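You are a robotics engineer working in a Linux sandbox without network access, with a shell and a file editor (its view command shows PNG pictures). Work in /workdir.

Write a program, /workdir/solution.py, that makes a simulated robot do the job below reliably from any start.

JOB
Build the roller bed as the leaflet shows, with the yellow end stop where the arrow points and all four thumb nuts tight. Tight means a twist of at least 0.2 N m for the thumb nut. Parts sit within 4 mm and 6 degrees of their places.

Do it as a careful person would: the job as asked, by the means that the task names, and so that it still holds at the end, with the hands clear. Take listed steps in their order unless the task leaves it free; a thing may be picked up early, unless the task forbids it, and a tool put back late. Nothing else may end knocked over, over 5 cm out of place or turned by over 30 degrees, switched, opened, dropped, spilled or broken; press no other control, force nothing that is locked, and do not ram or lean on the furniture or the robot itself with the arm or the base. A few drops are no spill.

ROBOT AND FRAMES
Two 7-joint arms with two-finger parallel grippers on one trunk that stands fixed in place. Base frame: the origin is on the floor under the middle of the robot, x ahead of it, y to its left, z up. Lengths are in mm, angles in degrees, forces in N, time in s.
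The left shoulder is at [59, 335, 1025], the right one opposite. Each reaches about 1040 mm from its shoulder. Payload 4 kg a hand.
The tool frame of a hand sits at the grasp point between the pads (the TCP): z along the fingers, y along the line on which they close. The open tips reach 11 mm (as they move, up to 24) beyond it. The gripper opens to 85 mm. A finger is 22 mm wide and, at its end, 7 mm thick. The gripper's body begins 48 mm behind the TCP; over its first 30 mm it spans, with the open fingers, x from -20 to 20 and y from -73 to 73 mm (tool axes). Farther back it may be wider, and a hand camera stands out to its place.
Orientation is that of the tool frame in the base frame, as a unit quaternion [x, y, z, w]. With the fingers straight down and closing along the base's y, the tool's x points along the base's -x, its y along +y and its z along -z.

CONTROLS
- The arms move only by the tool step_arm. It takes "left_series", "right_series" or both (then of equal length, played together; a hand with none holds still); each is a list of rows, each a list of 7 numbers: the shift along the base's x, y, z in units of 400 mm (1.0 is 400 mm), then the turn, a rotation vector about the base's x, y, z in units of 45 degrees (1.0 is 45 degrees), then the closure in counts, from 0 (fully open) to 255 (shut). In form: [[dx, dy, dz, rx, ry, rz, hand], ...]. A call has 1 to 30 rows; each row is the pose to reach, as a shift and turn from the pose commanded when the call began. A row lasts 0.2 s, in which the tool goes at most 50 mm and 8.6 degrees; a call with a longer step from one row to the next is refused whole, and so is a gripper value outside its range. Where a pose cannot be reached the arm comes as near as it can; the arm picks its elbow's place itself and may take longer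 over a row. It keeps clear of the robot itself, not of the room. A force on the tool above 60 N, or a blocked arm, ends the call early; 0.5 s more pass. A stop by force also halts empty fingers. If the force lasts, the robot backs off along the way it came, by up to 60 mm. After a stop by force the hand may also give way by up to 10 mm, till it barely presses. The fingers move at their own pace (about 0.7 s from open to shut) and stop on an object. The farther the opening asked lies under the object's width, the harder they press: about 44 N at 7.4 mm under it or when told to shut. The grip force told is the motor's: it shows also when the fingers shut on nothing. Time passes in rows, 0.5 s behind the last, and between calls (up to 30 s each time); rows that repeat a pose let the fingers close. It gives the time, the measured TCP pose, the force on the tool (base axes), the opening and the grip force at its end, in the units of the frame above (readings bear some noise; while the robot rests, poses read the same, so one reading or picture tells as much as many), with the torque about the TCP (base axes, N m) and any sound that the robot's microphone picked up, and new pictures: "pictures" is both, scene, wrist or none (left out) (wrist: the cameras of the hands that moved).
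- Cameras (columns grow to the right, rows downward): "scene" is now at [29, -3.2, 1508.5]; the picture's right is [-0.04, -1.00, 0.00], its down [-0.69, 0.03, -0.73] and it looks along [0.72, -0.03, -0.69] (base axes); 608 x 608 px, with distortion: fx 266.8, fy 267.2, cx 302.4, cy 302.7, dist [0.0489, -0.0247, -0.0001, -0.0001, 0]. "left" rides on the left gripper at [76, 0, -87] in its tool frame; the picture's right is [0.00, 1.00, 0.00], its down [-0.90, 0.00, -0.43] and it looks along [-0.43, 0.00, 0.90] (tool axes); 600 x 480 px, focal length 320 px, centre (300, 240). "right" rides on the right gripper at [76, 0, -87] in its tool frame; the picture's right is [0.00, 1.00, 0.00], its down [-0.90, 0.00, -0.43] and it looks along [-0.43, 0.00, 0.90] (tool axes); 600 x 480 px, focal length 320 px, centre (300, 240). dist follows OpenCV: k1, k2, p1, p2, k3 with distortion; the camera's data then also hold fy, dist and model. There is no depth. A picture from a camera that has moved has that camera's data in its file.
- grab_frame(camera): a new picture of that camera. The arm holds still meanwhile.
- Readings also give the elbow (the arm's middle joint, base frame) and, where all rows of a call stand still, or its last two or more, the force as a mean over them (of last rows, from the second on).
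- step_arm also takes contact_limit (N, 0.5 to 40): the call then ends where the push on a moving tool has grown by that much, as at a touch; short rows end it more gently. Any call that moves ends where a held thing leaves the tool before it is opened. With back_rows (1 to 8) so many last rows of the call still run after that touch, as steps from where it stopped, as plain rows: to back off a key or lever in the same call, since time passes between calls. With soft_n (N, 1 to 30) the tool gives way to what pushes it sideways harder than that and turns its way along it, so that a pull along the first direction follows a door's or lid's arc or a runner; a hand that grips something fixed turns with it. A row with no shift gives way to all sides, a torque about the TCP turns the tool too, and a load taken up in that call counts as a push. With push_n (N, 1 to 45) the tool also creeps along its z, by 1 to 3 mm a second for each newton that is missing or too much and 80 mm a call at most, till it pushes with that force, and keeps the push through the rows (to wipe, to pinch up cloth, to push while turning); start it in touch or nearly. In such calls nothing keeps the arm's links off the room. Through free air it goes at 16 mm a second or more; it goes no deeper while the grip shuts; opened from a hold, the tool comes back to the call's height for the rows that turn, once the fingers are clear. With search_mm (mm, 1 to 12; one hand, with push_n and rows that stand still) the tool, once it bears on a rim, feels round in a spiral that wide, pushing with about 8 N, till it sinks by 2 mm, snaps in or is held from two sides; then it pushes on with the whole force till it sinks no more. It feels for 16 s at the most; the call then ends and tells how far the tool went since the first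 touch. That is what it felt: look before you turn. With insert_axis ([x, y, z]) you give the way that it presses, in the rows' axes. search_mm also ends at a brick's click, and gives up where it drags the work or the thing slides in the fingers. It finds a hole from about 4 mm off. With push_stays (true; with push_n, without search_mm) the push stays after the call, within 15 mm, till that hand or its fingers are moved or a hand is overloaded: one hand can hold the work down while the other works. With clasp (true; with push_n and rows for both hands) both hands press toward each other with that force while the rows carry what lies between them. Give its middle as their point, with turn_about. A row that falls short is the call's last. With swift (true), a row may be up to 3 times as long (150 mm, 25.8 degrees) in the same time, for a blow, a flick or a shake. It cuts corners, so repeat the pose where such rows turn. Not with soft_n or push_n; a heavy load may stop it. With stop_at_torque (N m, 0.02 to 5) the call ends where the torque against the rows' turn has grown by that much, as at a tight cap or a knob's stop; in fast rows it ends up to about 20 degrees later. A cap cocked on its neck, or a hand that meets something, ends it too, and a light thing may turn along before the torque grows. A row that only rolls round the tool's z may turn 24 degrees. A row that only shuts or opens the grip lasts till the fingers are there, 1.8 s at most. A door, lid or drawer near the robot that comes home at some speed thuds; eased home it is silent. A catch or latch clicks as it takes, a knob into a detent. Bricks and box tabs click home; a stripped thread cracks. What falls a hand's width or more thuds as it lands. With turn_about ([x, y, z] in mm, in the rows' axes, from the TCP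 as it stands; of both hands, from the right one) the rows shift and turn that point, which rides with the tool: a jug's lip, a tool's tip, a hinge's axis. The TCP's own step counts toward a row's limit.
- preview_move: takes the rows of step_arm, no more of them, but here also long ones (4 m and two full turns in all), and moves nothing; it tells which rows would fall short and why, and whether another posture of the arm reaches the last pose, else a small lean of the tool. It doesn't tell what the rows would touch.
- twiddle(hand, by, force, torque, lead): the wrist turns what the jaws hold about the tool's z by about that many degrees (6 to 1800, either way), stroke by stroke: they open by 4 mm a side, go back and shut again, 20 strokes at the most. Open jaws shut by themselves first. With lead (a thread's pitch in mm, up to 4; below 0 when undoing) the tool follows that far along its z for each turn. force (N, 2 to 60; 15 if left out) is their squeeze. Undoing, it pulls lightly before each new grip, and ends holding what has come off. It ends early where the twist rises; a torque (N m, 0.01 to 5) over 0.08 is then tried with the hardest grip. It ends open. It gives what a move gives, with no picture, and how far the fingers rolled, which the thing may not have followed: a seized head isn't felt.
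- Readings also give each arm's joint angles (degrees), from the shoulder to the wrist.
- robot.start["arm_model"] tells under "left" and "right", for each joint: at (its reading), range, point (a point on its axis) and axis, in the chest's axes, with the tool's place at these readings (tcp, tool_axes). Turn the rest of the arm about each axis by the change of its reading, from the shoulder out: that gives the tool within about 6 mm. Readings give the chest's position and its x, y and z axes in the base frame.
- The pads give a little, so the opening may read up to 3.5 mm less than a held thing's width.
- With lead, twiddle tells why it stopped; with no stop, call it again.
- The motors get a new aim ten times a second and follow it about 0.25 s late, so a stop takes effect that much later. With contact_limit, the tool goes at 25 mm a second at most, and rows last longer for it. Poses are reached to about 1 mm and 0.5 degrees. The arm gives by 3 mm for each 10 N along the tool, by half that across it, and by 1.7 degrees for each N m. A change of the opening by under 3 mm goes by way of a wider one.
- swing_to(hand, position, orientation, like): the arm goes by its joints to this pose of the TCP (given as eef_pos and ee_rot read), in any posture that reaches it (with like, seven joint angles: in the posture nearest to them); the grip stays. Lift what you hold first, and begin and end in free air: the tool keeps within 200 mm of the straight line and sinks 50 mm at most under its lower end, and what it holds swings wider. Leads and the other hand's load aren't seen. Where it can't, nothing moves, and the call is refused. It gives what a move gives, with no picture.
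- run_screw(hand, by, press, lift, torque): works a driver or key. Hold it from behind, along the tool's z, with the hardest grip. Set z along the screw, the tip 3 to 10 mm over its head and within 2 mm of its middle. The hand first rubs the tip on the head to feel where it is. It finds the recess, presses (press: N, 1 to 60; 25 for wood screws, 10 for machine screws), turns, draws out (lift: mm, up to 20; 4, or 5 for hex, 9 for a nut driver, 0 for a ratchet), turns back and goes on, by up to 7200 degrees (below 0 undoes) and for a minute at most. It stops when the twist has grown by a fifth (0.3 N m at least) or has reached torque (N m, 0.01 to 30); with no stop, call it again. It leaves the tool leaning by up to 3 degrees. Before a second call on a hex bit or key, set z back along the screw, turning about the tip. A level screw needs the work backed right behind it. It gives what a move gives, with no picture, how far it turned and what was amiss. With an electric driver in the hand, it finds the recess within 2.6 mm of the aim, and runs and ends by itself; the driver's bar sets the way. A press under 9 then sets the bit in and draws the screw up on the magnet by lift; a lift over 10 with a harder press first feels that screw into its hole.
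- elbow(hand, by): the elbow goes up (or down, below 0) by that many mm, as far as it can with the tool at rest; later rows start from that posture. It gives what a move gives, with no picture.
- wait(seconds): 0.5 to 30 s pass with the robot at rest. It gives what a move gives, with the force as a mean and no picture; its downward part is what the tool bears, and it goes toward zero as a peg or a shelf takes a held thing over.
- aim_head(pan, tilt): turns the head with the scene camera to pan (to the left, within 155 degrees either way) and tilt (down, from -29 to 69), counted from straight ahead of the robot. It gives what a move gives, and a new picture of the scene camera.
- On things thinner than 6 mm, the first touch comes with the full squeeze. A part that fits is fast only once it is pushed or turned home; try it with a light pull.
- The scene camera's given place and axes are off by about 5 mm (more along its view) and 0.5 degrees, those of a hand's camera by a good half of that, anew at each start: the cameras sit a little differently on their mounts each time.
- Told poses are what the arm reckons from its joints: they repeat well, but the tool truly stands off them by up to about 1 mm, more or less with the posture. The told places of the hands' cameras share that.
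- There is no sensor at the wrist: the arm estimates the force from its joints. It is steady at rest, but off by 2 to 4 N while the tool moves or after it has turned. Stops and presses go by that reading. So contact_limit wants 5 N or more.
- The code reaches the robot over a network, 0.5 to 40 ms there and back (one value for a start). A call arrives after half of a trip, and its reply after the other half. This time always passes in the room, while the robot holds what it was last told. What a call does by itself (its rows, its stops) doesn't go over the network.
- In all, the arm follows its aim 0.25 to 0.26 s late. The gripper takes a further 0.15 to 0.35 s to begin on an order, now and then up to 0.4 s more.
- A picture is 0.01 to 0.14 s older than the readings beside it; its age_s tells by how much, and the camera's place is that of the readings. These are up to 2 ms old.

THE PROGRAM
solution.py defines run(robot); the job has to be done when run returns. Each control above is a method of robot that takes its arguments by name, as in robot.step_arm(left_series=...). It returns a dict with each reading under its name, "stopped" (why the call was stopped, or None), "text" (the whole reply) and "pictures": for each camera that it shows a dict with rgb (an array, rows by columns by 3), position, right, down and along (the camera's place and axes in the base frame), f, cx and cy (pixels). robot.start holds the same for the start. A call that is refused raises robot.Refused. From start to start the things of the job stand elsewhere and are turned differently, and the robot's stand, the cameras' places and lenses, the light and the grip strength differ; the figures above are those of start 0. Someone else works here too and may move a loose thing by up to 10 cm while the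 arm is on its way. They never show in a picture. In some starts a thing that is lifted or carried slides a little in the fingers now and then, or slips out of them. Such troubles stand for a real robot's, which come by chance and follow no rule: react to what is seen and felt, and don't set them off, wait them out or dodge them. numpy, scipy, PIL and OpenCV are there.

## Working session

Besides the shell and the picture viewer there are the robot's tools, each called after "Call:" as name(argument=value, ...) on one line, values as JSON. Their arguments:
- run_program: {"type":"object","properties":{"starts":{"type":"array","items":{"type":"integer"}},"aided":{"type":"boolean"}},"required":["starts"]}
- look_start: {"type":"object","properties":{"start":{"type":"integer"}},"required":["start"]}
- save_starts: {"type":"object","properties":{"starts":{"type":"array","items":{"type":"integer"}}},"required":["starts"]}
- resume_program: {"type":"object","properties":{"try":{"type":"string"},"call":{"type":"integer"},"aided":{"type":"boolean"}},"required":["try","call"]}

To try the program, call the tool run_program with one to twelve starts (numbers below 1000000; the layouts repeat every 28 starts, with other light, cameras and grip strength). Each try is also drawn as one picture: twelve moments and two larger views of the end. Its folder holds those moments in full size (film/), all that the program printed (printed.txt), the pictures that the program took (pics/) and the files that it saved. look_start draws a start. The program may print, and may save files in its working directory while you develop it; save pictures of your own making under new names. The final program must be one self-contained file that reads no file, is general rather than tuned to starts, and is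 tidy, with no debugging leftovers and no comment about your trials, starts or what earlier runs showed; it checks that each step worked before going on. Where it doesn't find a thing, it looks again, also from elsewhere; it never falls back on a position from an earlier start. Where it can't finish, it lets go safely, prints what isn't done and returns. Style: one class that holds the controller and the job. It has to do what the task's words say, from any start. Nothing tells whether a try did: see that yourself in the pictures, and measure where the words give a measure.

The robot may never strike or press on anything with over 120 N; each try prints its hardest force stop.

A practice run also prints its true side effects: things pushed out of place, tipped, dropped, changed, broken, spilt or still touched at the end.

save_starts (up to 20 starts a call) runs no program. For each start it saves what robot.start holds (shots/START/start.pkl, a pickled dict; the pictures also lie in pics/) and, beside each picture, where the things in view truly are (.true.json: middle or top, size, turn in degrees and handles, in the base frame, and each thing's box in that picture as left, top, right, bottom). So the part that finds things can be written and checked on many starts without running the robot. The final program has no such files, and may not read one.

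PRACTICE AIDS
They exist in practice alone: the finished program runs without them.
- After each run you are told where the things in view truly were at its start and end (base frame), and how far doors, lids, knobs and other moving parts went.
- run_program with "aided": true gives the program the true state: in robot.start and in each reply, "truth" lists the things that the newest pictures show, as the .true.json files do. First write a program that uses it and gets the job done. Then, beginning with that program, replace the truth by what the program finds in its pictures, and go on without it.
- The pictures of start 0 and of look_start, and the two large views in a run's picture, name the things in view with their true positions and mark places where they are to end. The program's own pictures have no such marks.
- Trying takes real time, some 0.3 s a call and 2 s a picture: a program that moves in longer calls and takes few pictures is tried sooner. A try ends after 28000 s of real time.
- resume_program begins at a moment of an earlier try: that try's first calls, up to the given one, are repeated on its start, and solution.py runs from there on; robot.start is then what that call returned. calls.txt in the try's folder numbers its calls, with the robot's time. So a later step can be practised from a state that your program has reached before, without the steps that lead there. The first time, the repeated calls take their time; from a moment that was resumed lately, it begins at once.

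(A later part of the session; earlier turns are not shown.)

View /workdir/pics/m.png

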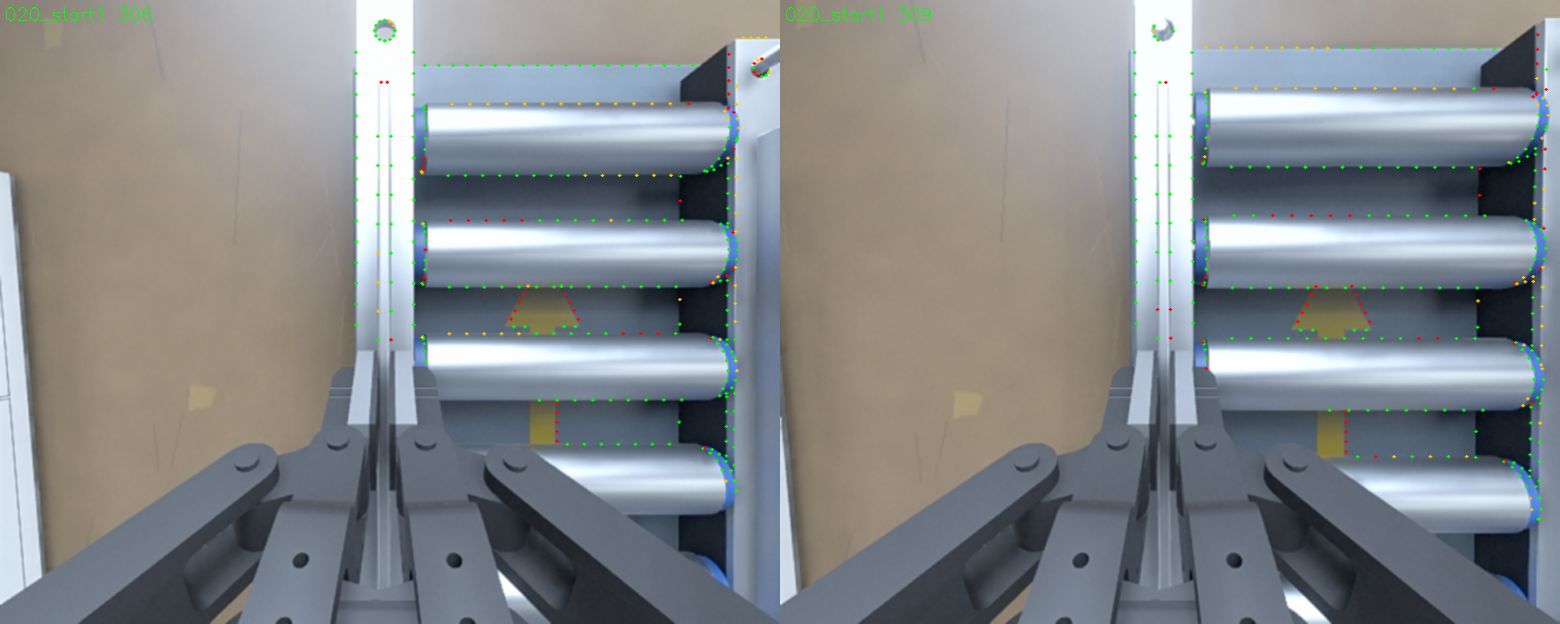

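```bash
cd /workdir && ls && wc -l src/* && cat mk.sh && cat src/a_models.py
```

```text
dv.py
lay.py
lg
lib0.py
meas.py
mk.sh
mont.py
pics
runs
shots
show.py
solution.py
src
src_v1
start0
t1.py
t10.py
t11.py
t12.py
t13.py
t14.py
t2.py
t3.py
t4.py
t5.py
t6.py
t7.py
t8.py
t9.py
vis.py
  271 src/a_models.py
  284 src/b_vision.py
  456 src/c_job.py
   45 src/dev.py
   31 src/script.py
 1087 total
cd /workdir; cat src/a_models.py src/b_vision.py src/c_job.py src/dev.py src/script.py > solution.py; python3 -c "import ast;ast.parse(open('solution.py').read())"
"""Builds the roller bed: rails, rollers, keeper strips, end stop and thumb nuts, in the leaflet's order.

Parts are found and measured by fitting their edges to the pictures of the hand cameras.
Poses are 4 x 4 matrices, lengths in mm, angles in degrees. A part's frame lies in the middle
of its underside (a roller's on its axis), with x along its length and z up.
"""
from itertools import product
from types import SimpleNamespace

import cv2
import numpy as np
from numpy.linalg import inv, norm
from scipy.spatial.transform import Rotation

HANDS = {"left": 1, "right": -1}
SIGNS = (1, -1)
TABLE = 740.0                         # height of the work table
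PLATE, RAIL, STRIP = 12.0, 28.0, 4.0  # heights of the base plate, a rail, and the strip of a keeper or stop
STUD_X, STUD_Y = 145.0, 75.0
STUDS = np.array([(x, s * STUD_Y, top) for x, top in ((STUD_X, 57), (-STUD_X, 53)) for s in SIGNS])  # their tips
PITCH = 1.0                           # of the thread, which reaches from a stud's tip down to the rail's top
NUT_RUN = 6.0                         # how far a nut runs down from where it rests on the stud's tip
NOTCHES = (np.arange(6) - 2.5) * 48.0
ROLLER_RADIUS = 14.0
NUT = 26.0                            # across its knob
AXLE_HEIGHT = 34.0                    # of a roller that lies in its notches


# ---------------------------------------------------------------- poses

def pose(x=0.0, y=0.0, z=0.0, yaw=0.0, pitch=0.0, roll=0.0):
    matrix = np.eye(4)
    matrix[:3, :3] = Rotation.from_euler("ZYX", [yaw, pitch, roll], degrees=True).as_matrix()
    matrix[:3, 3] = x, y, z
    return matrix


def tool_pose(x, y, z, yaw=0.0, lean=0.0):
    """Fingers down, the camera on the side that yaw points to, the fingers leaning toward that side."""
    return pose(x, y, z, yaw, -lean, 180)


def figures(tool):
    """The arguments of pose() for a tool that points downward."""
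    yaw, pitch, roll = Rotation.from_matrix(tool[:3, :3]).as_euler("ZYX", degrees=True)
    return np.array([*tool[:3, 3], yaw, pitch, roll % 360])


def raised(matrix, height):
    return pose(z=height) @ matrix


def nudge(step):
    """The pose of a shift and a rotation vector."""
    matrix = pose(*step[:3])
    matrix[:3, :3] = Rotation.from_rotvec(step[3:], degrees=True).as_matrix()
    return matrix


def offset(start, end):
    """Shift and rotation vector from one pose to another, in the axes of the first."""
    change = inv(start) @ end
    return np.r_[change[:3, 3], Rotation.from_matrix(change[:3, :3]).as_rotvec(degrees=True)]


def carry(matrix, points):
    return points @ matrix[:3, :3].T + matrix[:3, 3]


def heading(matrix):
    return np.degrees(np.arctan2(matrix[1, 0], matrix[0, 0]))


# ---------------------------------------------------------------- shapes
# An edge sample is a row of point, direction and radius. With a radius it stands for the
# outline of a cylinder round that point. A solid is convex, given as 14 bounding planes.

def line(start, end, count, radius=0.0):
    start, along = np.array(start, float), np.subtract(end, start)
    share = 0.05 + 0.9 * (np.arange(count) + 0.5) / count
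    return np.c_[start + share[:, None] * along, np.tile([*along / norm(along), radius], (count, 1))]


def path(corners, z, spacing):
    return np.vstack([line([*a, z], [*b, z], max(2, round(norm(np.subtract(b, a)) / spacing)))
                      for a, b in zip(corners, corners[1:])])


def rectangle(half_x, half_y, z, long_count, short_count, x=0.0):
    return np.vstack([side for s in SIGNS for side in (
        line([x - half_x, s * half_y, z], [x + half_x, s * half_y, z], long_count),
        line([x + s * half_x, -half_y, z], [x + s * half_x, half_y, z], short_count))])


def ring(centre, radius, count, axis=2):
    turn = np.arange(count) * 2 * np.pi / count
    u, v = np.delete(np.eye(3), axis, 0)
    cos, sin = np.cos(turn)[:, None], np.sin(turn)[:, None]
    return np.c_[centre + radius * (cos * u + sin * v), cos * v - sin * u, np.zeros(count)]


def rod(start, end, radius, count):
    return np.vstack([line(start, end, count, s * radius) for s in SIGNS])


def block(corner, opposite):
    low, high = np.minimum(corner, opposite), np.maximum(corner, opposite)
    return np.resize(np.r_[np.c_[np.eye(3), -high], np.c_[-np.eye(3), low]], (14, 4))


def drum(start, end, radius):
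    along = np.subtract(end, start) / norm(np.subtract(end, start))
    sides = ring(np.zeros(3), 1.0, 12, np.argmax(abs(along)))[:, :3]
    return np.r_[np.c_[sides, -sides @ start - 0.96 * radius], [[*along, -along @ end], [*-along, along @ start]]]


def shape(edges, solids, colour=None, paint=()):
    """A part's model; skin is points on its surface, and at the paint points it shows the colour."""
    edges = np.vstack(edges)
    eyes = 1e5 * np.array([[1, 1, 0], [1, -1, 0], [1, 1, 1], [1, 1, -1], [0, 0.01, 1]])
    skin = np.unique(np.vstack([outline(edges, eye) for eye in eyes]).round(1), axis=0)
    return SimpleNamespace(edges=edges, solids=np.array(solids), skin=skin, colour=colour,
                           paint=np.reshape(paint, (-1, 3)).astype(float))


def base_shape():
    arrow = [(-20, -6), (40, -6), (40, -18), (75, 0), (40, 18), (40, 6), (-20, 6), (-20, -6)]
    print_height = PLATE + 0.65
    edges = [rectangle(164.8, 89.7, PLATE - 0.15, 40, 24), path(arrow, print_height, 5),
             rectangle(10, 30, print_height, 4, 10, x=135)]
    edges += [rod([x, y, PLATE], [x, y, top - 1], 3, 7) for x, y, top in STUDS]
    studs = [drum([x, y, PLATE], [x, y, top - 1], 3) for x, y, top in STUDS]
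    return shape(edges, [block([-164.8, -89.7, 0], [164.8, 89.7, PLATE - 0.15])] + studs)


def rail_shape():
    """The notches are open toward +y."""
    edges = [rectangle(157, 10, 0, 24, 4), line([-157, -10, RAIL], [157, -10, RAIL], 36)]
    solids = [block([-157, -10, 0], [157, 10, RAIL - 9]), block([-157, -10, 0], [157, -4, RAIL])]
    for start, end in zip([-164, *NOTCHES], [*NOTCHES, 164]):
        edges += [line([start + 7, 10, RAIL], [end - 7, 10, RAIL], 5)]
        solids += [block([start + 7, -4, 0], [end - 7, 10, RAIL])]
    for s in SIGNS:
        edges += [ring([s * STUD_X, 0, RAIL], 3.5, 10), line([s * 157, -10, RAIL], [s * 157, 10, RAIL], 6)]
        edges += [line([x + s * half, -4, z], [x + s * half, 8, z], 2)
                  for x in NOTCHES for half, z in ((7, RAIL), (4.5, RAIL - 2.5))]
    edges += [line([x - 4.5, -4, RAIL], [x + 4.5, -4, RAIL], 5) for x in NOTCHES]
    return shape(edges, solids)


def strip_shape(length, width, hole, fin, height, colour=None):
    """A flat strip with a hole at each end and a fin along its middle; sizes are from the middle."""
    edges = [rectangle(length, width, STRIP, round(length / 4), 6), rectangle(fin, 2, height, round(fin / 5), 2)]
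    edges += [ring([s * hole, 0, STRIP], 3.5, 12) for s in SIGNS]
    solids = [block([-length, -width, 0], [length, width, STRIP]), block([-fin, -2, STRIP], [fin, 2, height])]
    return shape(edges, solids, colour, [(x, s * 6, STRIP) for x in np.linspace(-hole, hole, 7) for s in SIGNS])


def roller_shape():
    edges = [rod([-58, 0, 0], [58, 0, 0], ROLLER_RADIUS, 14)]
    for s in SIGNS:
        edges += [ring([s * 59.9, 0, 0], 12.85, 20, 0), ring([s * 63.8, 0, 0], 12.4, 20, 0),
                  ring([s * 77, 0, 0], 2.85, 6, 0), rod([s * 66, 0, 0], [s * 77, 0, 0], 2.85, 4)]
    solids = [drum([-x, 0, 0], [x, 0, 0], radius) for x, radius in ((59, ROLLER_RADIUS), (63.8, 12.4), (77, 2.85))]
    return shape(edges, solids, "blue", [(s * 62, y, np.sqrt(156 - y * y)) for s in SIGNS for y in (-8, 0, 8)])


def nut_shape():
    edges = [ring([0, 0, 18], 13.2, 24), ring([0, 0, 7], 13.2, 24), ring([0, 0, 18], 3.1, 10),
             rod([0, 0, 8], [0, 0, 17], 13.2, 3)]
    solids = [drum([0, 0, 7], [0, 0, 18], 13.2), drum([0, 0, 0], [0, 0, 7], 7)]
    return shape(edges, solids, "red", ring([0, 0, 18], 9, 8)[:, :3])


def fingertip(opening):
    """How far the fingers reach beyond the TCP."""
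    return 24.2 - 13.0 * ((opening - 8.0) / 77.0) ** 2


def gripper_solids(opening):
    gap, tip = opening / 2, fingertip(opening)
    solids = [block([-13, -45, -80], [13, 45, -48]), block([-38, -45, -160], [38, 45, -72])]
    for s in SIGNS:
        solids += [block([-11, s * gap, tip - 20], [11, s * (gap + 7.5), tip]),
                   block([-11, s * gap, tip - 40], [11, s * (gap + 14), tip - 18]),
                   block([-20, s * min(gap, 22), -60], [20, s * (gap + 30), tip - 38]),
                   block([-20, s * 20, -110], [20, s * (55 + gap / 2.3), -40])]
    return np.array(solids)


def outline(edges, eye):
    """The points of edge samples, those of cylinders as the eye sees them."""
    points, along, radius = edges[:, :3], edges[:, 3:6], edges[:, 6:]
    toward = np.cross(along, np.cross(eye - points, along))
    distance = norm(toward, axis=1, keepdims=True) + 1e-6
    sine = np.minimum(abs(radius) / distance, 1)
    return points + (abs(radius) * sine * toward + radius * np.sqrt(1 - sine ** 2) * np.cross(along, toward)) / distance


def hidden(points, eye, solids):
    """Which points a solid hides from the eye."""
    depth = solids[..., :3] @ points.T + solids[..., 3:] + 0.2
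    change = solids[..., :3] @ (eye - points).T + 1e-9
    crossing = -depth / change
    enter = np.where(change < 0, crossing, 0).max(1)
    leave = np.where(change > 0, crossing, 1).min(1)
    return (np.maximum(enter, 0) < np.minimum(leave, 1)).any(0)


def distances(points, solids):
    """About how far each point lies outside the nearest solid."""
    return (solids[..., :3] @ points.T + solids[..., 3:]).max(1).min(0)


# ---------------------------------------------------------------- the kit

def hold(width, floors, shifts=(0,), leans=(0, 10, 20), sways=(0, 3, -3, 6, -6), frame=pose()):
    """The grasps on a part that lies with the z of this frame upward, the best first.

    floors: how low the fingertips go; shifts: where along the part; leans: of the fingers;
    sways: how far off centre they may come down in a tight spot."""
    bite, grasps = 8.0, []
    for yaw, (i, shift), (j, lean), (k, floor) in product((0, 180), *map(enumerate, (shifts, leans, floors))):
        height = floor + bite * np.cos(np.radians(lean)) + 11 * abs(np.sin(np.radians(lean)))
        tool = frame @ pose(yaw=yaw) @ tool_pose(shift, 0, height, lean=lean) @ pose(z=bite - fingertip(width))
        grasps.append(SimpleNamespace(pose=tool, width=width, sways=sways, dislike=8 * i + 3 * j + 8 * k))
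    return SimpleNamespace(frame=frame, width=width, grasps=grasps)


def kind(model, slots, upright=None, turns=(0,), rest=0.0, hover=0.0):
    """slots: where such parts belong on the base; upright: their hold; turns: yaws that leave one looking
    the same; rest: height of its frame where it is laid out; hover: how far over its slot it is lined up."""
    return SimpleNamespace(**locals())


KINDS = {
    "base": kind(base_shape(), [pose()]),
    "rail": kind(rail_shape(), [pose(0, -STUD_Y, PLATE), pose(0, STUD_Y, PLATE, 180)],
                 hold(20, (7, 15), (0, -48, 48), (15, 20, 25, 10, 5, 0, 30)), hover=50),
    "roller": kind(roller_shape(), [pose(x, 0, AXLE_HEIGHT, 90) for x in NOTCHES],
                   hold(28, (-7, -4, -1.5), (0, 15, -15), (0, 10, 20, 30), (0, 4, -4, 8, -8, 12, -12)),
                   (0, 180), rest=18.8, hover=22),
    "keeper": kind(strip_shape(157, 10, STUD_X, 118, 22), [pose(0, s * STUD_Y, PLATE + RAIL) for s in SIGNS],
                   hold(4, (6,), (25, 40, 10, -20), (20, 25, 15, 30, 10, 0)), (0, 180), hover=22),
    "stop": kind(strip_shape(85, 9, STUD_Y, 45, 32, "yellow"), [pose(STUD_X, 0, PLATE + RAIL + STRIP, 90)],
                 hold(4, (12,), (0, 20, -20), (0, 10, 20, 30)), (0, 180), hover=18),
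    "nut": kind(nut_shape(), [pose(x, y, top - 3) for x, y, top in STUDS],
                hold(NUT, (8,), leans=(0, 10, 20, 25, 30, 35)), range(0, 360, 30), hover=9),
}
NOWHERE = np.array([block([0, 0, 0], [1, 1, 1])])
CAMERA = pose(76, 0, -86.5, yaw=90, roll=-25.5)  # a hand camera in its tool's frame
SHOULDER = np.array([60.0, 330.0, 1025.0])       # the left one
UPPER_ARM, FOREARM, WRIST = 420.8, 314.4, 309.5  # lengths; the last is from the wrist to the TCP
EASY_REACH, FULL_REACH = 695.0, 728.0            # from the shoulder to the wrist

LOOK = 130.0                                     # a part is looked at from so far over its grasp
LANE = 650.0                                     # parts are carried at least so far ahead, clear of the table's edge
STROKE = 168                                     # the turn that a nut gets with one grip
WRIST_FRICTION = 0.14                            # N m that a torque reading may be too high
TIGHT, FIRM = 0.2, 0.35                          # N m: the least twist of a nut, and the one aimed at

# How far each figure of a pose (shift, turn) may be off when it is fitted to a picture.
LYING = np.array([30, 30, 0.4, 0.05, 0.05, 15])
STEADY = np.array([1, 1, 0.4, 0.05, 0.05, 0.2])
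HELD = np.array([8, 1.5, 3, 0.3, 4, 1])
MOUNT = np.array([2.5, 2.5, 4, 0.4, 0.4, 0.4])
TOLD = np.array([0.4, 0.4, 0.4, 0.06, 0.06, 0.06])

# How a part may have slid between the pads (along them, toward the tips, and tilted), the least first.
SLIDES = [pose(x, 0, z + 14, pitch=tilt) @ pose(z=-14) for x, z, tilt in sorted(
    product((0, 6, -6, 14, -14), (0, 5, -4), (0, 3, -3, 8, -8, 15, -15)), key=norm)]
```

```bash
cd /workdir && cat src/b_vision.py
```

```text
class RollerBedBuilder:
    def __init__(self, robot):
        self.robot = robot
        self.reading = robot.start
        self.aim = {hand: self.measured(hand) for hand in HANDS}
        self.opening = dict.fromkeys(HANDS, 85.0)
        self.held = dict.fromkeys(HANDS)
        self.mounts = {hand: SimpleNamespace(pose=np.eye(4)) for hand in HANDS}
        self.parts = []      # the base, with all that is built onto it, and the loose parts
        self.base = None
        self.seated = []     # names and slots of what is built onto the base
        self.vacated = []    # names and poses of the parts that have been taken
        self.open_slots = {name: list(KINDS[name].slots) for name in KINDS if name != "base"}

    # ------------------------------------------------------------ measuring in pictures

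    def view_of(self, hand, picture):
        camera = pose(*picture["position"])
        camera[:3, :3] = Rotation.from_matrix(np.c_[picture["right"], picture["down"], picture["along"]]).as_matrix()
        image = cv2.GaussianBlur((np.asarray(picture["rgb"], np.float32) / 255) ** 0.7, (0, 0), 0.7)
        red, green, blue = np.log(image + 0.02).transpose(2, 0, 1)
        tints = {"red": np.minimum(red + blue - 2 * green - 0.15, red - blue) / 0.2,
                 "yellow": (2 * green - red - blue - 0.05) / 0.15, "blue": (blue - red - 0.25) / 0.15}
        return SimpleNamespace(
            pose=camera, mount=self.mounts[hand], tool=camera @ inv(CAMERA),
            opening=self.reading[hand + "_width"], held=self.held[hand],
            image=image, tints={name: cv2.dilate(np.clip(tint, 0, 1), None) for name, tint in tints.items()},
            grain=np.median(norm(np.diff(image, axis=1), axis=2)), focal=picture["f"],
            centre=np.array([picture["cx"], picture["cy"]]) - 0.5)

    def look(self, hand):
        view = self.view_of(hand, self.robot.grab_frame(camera=hand)["pictures"][hand])
        if self.held[hand]:
            self.held[hand].pose = view.tool @ self.held[hand].grip
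        return view

    @staticmethod
    def pixels(view, points):
        seen = carry(inv(view.pose @ view.mount.pose), points)
        return (seen[..., :2] / np.maximum(seen[..., 2:], 1) * view.focal + view.centre).astype(np.float32)

    def others(self, part):
        return [other for other in self.parts if other is not part]

    def in_sight(self, view, part, points):
        """Which of these points of a part are in the picture, with nothing in front of them."""
        points = carry(part.pose, points)
        inside = (abs(self.pixels(view, points) - view.centre) < view.centre - 5).all(1)
        margin = np.array([0, 0, 0, 1.5])
        solids = [part.model.solids @ inv(part.pose), (gripper_solids(view.opening) - margin) @ inv(view.tool)]
        solids += [(other.model.solids - margin * (other is view.held)) @ inv(other.pose) for other in self.others(part)]
        inside[inside] = ~hidden(points[inside], (view.pose @ view.mount.pose)[:3, 3], np.vstack(solids))
        return inside

    def visible_edges(self, view, part):
        eye = (inv(part.pose) @ view.pose @ view.mount.pose)[:3, 3]
        return part.model.edges[self.in_sight(view, part, outline(part.model.edges, eye))]

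    def match(self, view, part, edges, reach):
        """Looks across each edge sample for the edge in the picture, within reach pixels.

        Gives how far off it lies, how clear it is (0 to 1), and how a step of the part and a step
        of the camera would move the sample."""
        placed = inv(view.pose @ view.mount.pose) @ part.pose
        points = outline(edges, inv(placed)[:3, 3])
        seen = carry(placed, points)
        plane = np.cross(seen, edges[:, 3:6] @ placed[:3, :3].T)
        plane /= norm(plane[:, :2], axis=1, keepdims=True) + 1e-9
        across = plane[:, None, None, :2]
        steps = np.arange(-reach - 1, reach + 1.01, 0.5)
        grid = (self.pixels(view, carry(part.pose, points))[:, None, None] + steps[:, None, None] * across
                + np.array([[-1], [0], [1]]) * across[..., ::-1] * [1, -1])
        profile = cv2.remap(view.image, grid.reshape(len(edges), -1, 2).astype(np.float32), None, cv2.INTER_LINEAR,
                            borderMode=cv2.BORDER_REPLICATE).reshape(len(edges), -1, 3, 3).mean(2)
        slope = norm(profile[:, 2:] - profile[:, :-2], axis=2)
        before, middle, after, steps = slope[:, :-2], slope[:, 1:-1], slope[:, 2:], steps[2:-2]
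        peaks = middle * (middle >= before) * (middle > after)
        best = np.arange(len(edges)), (np.sqrt(peaks) * np.exp(-(steps / reach) ** 2)).argmax(1)
        bend = np.minimum(before[best] - 2 * middle[best] + after[best], -1e-6)
        miss = steps[best[1]] + np.clip(0.25 * (before[best] - after[best]) / bend, -0.5, 0.5)
        pull = plane * view.focal / seen[:, 2:]
        part_pull = pull @ placed[:3, :3]
        return SimpleNamespace(miss=miss, clear=np.clip((peaks[best] - 0.003 - view.grain) / 0.025, 0, 1),
                               by_part=np.c_[part_pull, np.radians(np.cross(points, part_pull))],
                               by_camera=-np.c_[pull, np.radians(np.cross(seen, pull))])

    def fit(self, views, loose, reaches=(6, 4, 3, 2, 2)):
        """Adjusts the poses of parts, camera mounts or views till the parts' edges meet those in the pictures.

        loose pairs each of these things with how far its pose may be off."""
        column = {id(thing): slice(6 * i, 6 * i + 6) for i, (thing, _) in enumerate(loose)}
        first = [thing.pose for thing, _ in loose]
        stiffness = np.concatenate([slack for _, slack in loose]) ** -2.0
        sightings = [(view, part, self.visible_edges(view, part))
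                     for view in views for part, _ in loose if hasattr(part, "model")]
        for reach in reaches:
            normal = np.diag(stiffness)
            drive = stiffness * np.concatenate([offset(thing.pose, was) for (thing, _), was in zip(loose, first)])
            for view, part, edges in sightings:
                if len(edges) < 5:
                    continue
                found = self.match(view, part, edges, reach)
                weight = found.clear / (1 + (found.miss / (0.25 * reach)) ** 2) * 5 / reach ** 2
                effect = np.zeros((len(edges), len(drive)))
                effect[:, column[id(part)]] = found.by_part
                for thing in (view, view.mount):
                    if id(thing) in column:
                        effect[:, column[id(thing)]] = found.by_camera
                normal += effect.T @ (effect * weight[:, None])
                drive += effect.T @ (weight * found.miss)
            step = np.linalg.solve(normal, drive)
            for thing, _ in loose:
                thing.pose = thing.pose @ nudge(step[column[id(thing)]])

    def edges_met(self, view, part):
        """A part's visible edge samples, and how surely the picture has an edge at each."""
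        edges = self.visible_edges(view, part)
        if len(edges) < 10:
            return edges, np.zeros(len(edges))
        found = self.match(view, part, edges, 2)
        return edges, (abs(found.miss) < 1.2) * np.minimum(2 * found.clear, 1)

    def agreement(self, view, part):
        """How well the picture bears out a part's pose, 0 to 1: by its lengthwise edges, its other edges and its colour."""
        edges, met = self.edges_met(view, part)
        lengthwise = abs(edges[:, 3]) > 0.8
        score = np.sqrt(np.prod([met[group].sum() / (group.sum() + 1) for group in (lengthwise, ~lengthwise)]))
        if part.model.colour:
            spots = self.pixels(view, carry(part.pose, part.model.paint))
            tint = cv2.remap(view.tints[part.model.colour], spots[None], None, cv2.INTER_LINEAR)
            score *= min(1.0, 0.4 + 2 * tint.mean())
        return score

    # ------------------------------------------------------------ finding parts

    def likely_poses(self, view, name, model, resting, middle, span, count):
        """Where, within span of a middle, the outline of a part that rests so best matches the picture."""
        cell, bins = 2.0, 12
        above = carry(inv(resting), np.array([0, 0, 1e5]))
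        points, along = outline(model.edges, above), model.edges[:, 3:6] @ resting[:3, :3].T
        keep = ~hidden(points, above, model.solids) & (abs(along[:, 2]) < 0.5)
        lengthwise = abs(model.edges[keep, 3]) > 0.8
        weights = 0.5 / np.where(lengthwise, lengthwise.sum(), (~lengthwise).sum())
        bearings = np.degrees(np.arctan2(along[keep, 1], along[keep, 0]))
        points = carry(resting, points[keep])
        size = norm(points[:, :2], axis=1).max()
        rim, inner = int(size / cell) + 2, int(span / cell)
        axis = np.arange(-inner - rim, inner + rim + 1) * cell

        def from_above(image, height):
            grid = np.stack(np.broadcast_arrays(middle[0] + axis[:, None], middle[1] + axis, height), -1)
            return cv2.remap(image, self.pixels(view, grid), None, cv2.INTER_LINEAR, borderMode=cv2.BORDER_REPLICATE)

        def edge_maps(height):
            flat = from_above(view.image, height)
            by_x, by_y = cv2.Sobel(flat, -1, 0, 1, scale=0.125), cv2.Sobel(flat, -1, 1, 0, scale=0.125)
            slopes = [norm(by_y * np.cos(a) - by_x * np.sin(a), axis=2)
                      for a in np.linspace(0, np.pi, bins, endpoint=False, dtype=np.float32)]
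            return [cv2.dilate(np.clip((slopes[i] - 2 * slopes[i - bins // 2] - 0.004) / 0.03, 0, 1), None)
                    for i in range(bins)]

        def gather(maps, places, yaw, shares):
            total = np.zeros((2 * inner + 1,) * 2, np.float32)
            cells = np.rint(carry(pose(yaw=yaw), places)[:, :2] / cell).astype(int) + rim
            for image, (i, j), share in zip(maps, cells, shares):
                total += float(share) * image[i:i + len(total), j:j + len(total)]
            return total

        levels = np.round(points[:, 2] / 4)
        answers = {level: edge_maps(points[levels == level, 2].mean()) for level in set(levels)}
        paint = carry(resting, model.paint)
        tint = cv2.dilate(from_above(view.tints[model.colour], paint[:, 2].mean()), None) if model.colour else None
        best, best_yaw = np.zeros((2, 2 * inner + 1, 2 * inner + 1), np.float32)
        for yaw in np.arange(0, 180 if 180 in KINDS[name].turns else 360, np.degrees(2.5 * cell / size)):
            ways = np.rint((bearings + yaw) / 180 * bins).astype(int) % bins
            score = gather([answers[level][way] for level, way in zip(levels, ways)], points, yaw, weights)
            if model.colour:
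                score *= 0.5 + gather([tint] * len(paint), paint, yaw, [0.5 / len(paint)] * len(paint))
            best_yaw[score > best] = yaw
            np.maximum(best, score, out=best)
        best = cv2.GaussianBlur(best, (0, 0), 0.6)
        for _ in range(count):
            i, j = np.unravel_index(best.argmax(), best.shape)
            yield pose(middle[0] + axis[rim + i], middle[1] + axis[rim + j], 0, best_yaw[i, j]) @ resting
            best[max(i - 4, 0):i + 5, max(j - 4, 0):j + 5] = 0

    def mind_notches(self, view, part):
        """Turns the pose of a rail round if the picture shows the notches on its other side."""
        if part.name != "rail":
            return
        spots = np.array([[x + dx, s * 7.0, RAIL] for s in SIGNS for x in NOTCHES for dx in (-13, 0, 13)])
        colours = cv2.remap(view.image, self.pixels(view, carry(part.pose, spots))[None], None, cv2.INTER_LINEAR)
        before, notch, after = colours.reshape(2, 6, 3, 3).transpose(2, 0, 1, 3)
        shown = self.in_sight(view, part, spots).reshape(2, 6, 3).all((0, 2))
        open_side, closed_side = norm(before + after - 2 * notch, axis=2) @ shown
        self.note("notches", round(open_side, 2), round(closed_side, 2), shown.sum())
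        if closed_side > open_side:
            part.pose = part.pose @ pose(yaw=180)

    def overlaps(self, part):
        """Whether a part would take up room that a known one has."""
        points = carry(part.pose, part.model.edges[:, :3])
        solids = np.vstack([other.model.solids @ inv(other.pose) for other in self.others(part)] + [NOWHERE])
        return np.mean(distances(points, solids) < 4) > 0.3

    def search(self, views, name, middles, span):
        """Adds missing parts of a kind that the pictures show within span of the middles."""
        model, found = KINDS[name].model, []
        for view, middle in zip(views, middles):
            for guess in self.likely_poses(view, name, model, pose(z=TABLE + KINDS[name].rest), middle, span, 6):
                for yaw in (0,) if 180 in KINDS[name].turns else (0, 180):
                    part = SimpleNamespace(name=name, model=model, pose=guess @ pose(yaw=yaw))
                    self.fit([view], [(part, LYING * [1, 1, 8, 1, 1, 1])], (4, 3, 3, 2, 2))
                    self.mind_notches(view, part)
                    found.append((self.agreement(view, part), part))
                    part.pose[2, 3] = guess[2, 3]
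        for score, part in sorted(found, key=lambda entry: -entry[0]):
            if score > 0.55 and not self.overlaps(part):
                self.note("search", name, round(score, 2), part.pose[:3, 3].round(1), round(heading(part.pose), 1), self.missing(name))
                if self.missing(name):
                    self.parts.append(part)

    def loose(self, name):
        return [part for part in self.parts if part.name == name]

    def missing(self, name):
        return (1 if name == "base" else len(self.open_slots[name])) - len(self.loose(name))

    def survey(self):
        """Finds the parts from the hands' lookouts, and gives the pictures."""
        views = [self.look(hand) for hand in HANDS]
        for name in ("base", "nut", "stop", "keeper", "rail", "roller"):
            if self.missing(name):
                self.search(views, name, [view.pose[:2, 3] + [170, 0] for view in views], 270)
        return views

    def calibrate(self, views):
        """Finds how the cameras sit on the hands, from the parts seen from above and from two sides."""
        self.base = self.loose("base")[0]
        parts = [(part, LYING * [1, 1, 0.2, 0.2, 0.2, 1]) for part in self.parts]
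        mounts = [(mount, MOUNT) for mount in self.mounts.values()]
        self.fit(views, parts + mounts, (6, 6, 4, 3, 2))
        for yaw in (-70, 70):
            views += self.side_views(yaw)
            self.fit(views, parts + mounts + [(view, TOLD) for view in views], (8, 6, 4, 3, 2, 2))
            self.note("mounts", *[offset(np.eye(4), m.pose).round(2) for m in self.mounts.values()])

    def side_views(self, yaw):
        self.move({hand: tool_pose(650, self.base.pose[1, 3] + side * 155, TABLE + 150, yaw)
                   for hand, side in HANDS.items()})
        return [self.look(hand) for hand in HANDS]

    def measure(self, view, part, slack, reaches=(5, 4, 3, 2, 2), guesses=()):
        """Fits one part to a picture; if the picture doesn't bear it out, the part keeps its pose."""
        was = best = part.pose
        top = 0.5
        for count, guess in enumerate([was, *guesses]):
            part.pose = guess
            self.fit([view], [(part, slack)], reaches)
            score = self.agreement(view, part) - 0.05 * (count > 0)
            if score > top:
                top, best = score, part.pose
            if top > 0.78:
                break
        part.pose = best
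        self.note("measure", part.name, round(top, 2), count, offset(was, part.pose).round(2), view=view, part=part)
        return best is not was

    def track_base(self, view):
        """Corrects the base's pose by a close picture, which may show little of it."""
        was = pose(*self.base.pose[:2, 3], TABLE, heading(self.base.pose))
        fits = []
        for slack, reaches in ((STEADY, (4, 3, 2, 2)), (LYING, (12, 8, 6, 4, 3, 2))):
            self.base.pose = was
            self.fit([view], [(self.base, slack)], reaches)
            _, met = self.edges_met(view, self.base)
            fits.append(((met.sum() + 5) / (len(met) + 5) - 0.1 * len(fits), self.base.pose))
        share, self.base.pose = max(fits, key=lambda entry: entry[0])
        self.note("base", len(met), np.round([f[0] for f in fits], 2), offset(was, self.base.pose).round(2))
        if share < 0.4:
            self.base.pose = was
            raise RuntimeError("the base isn't where it was")
```

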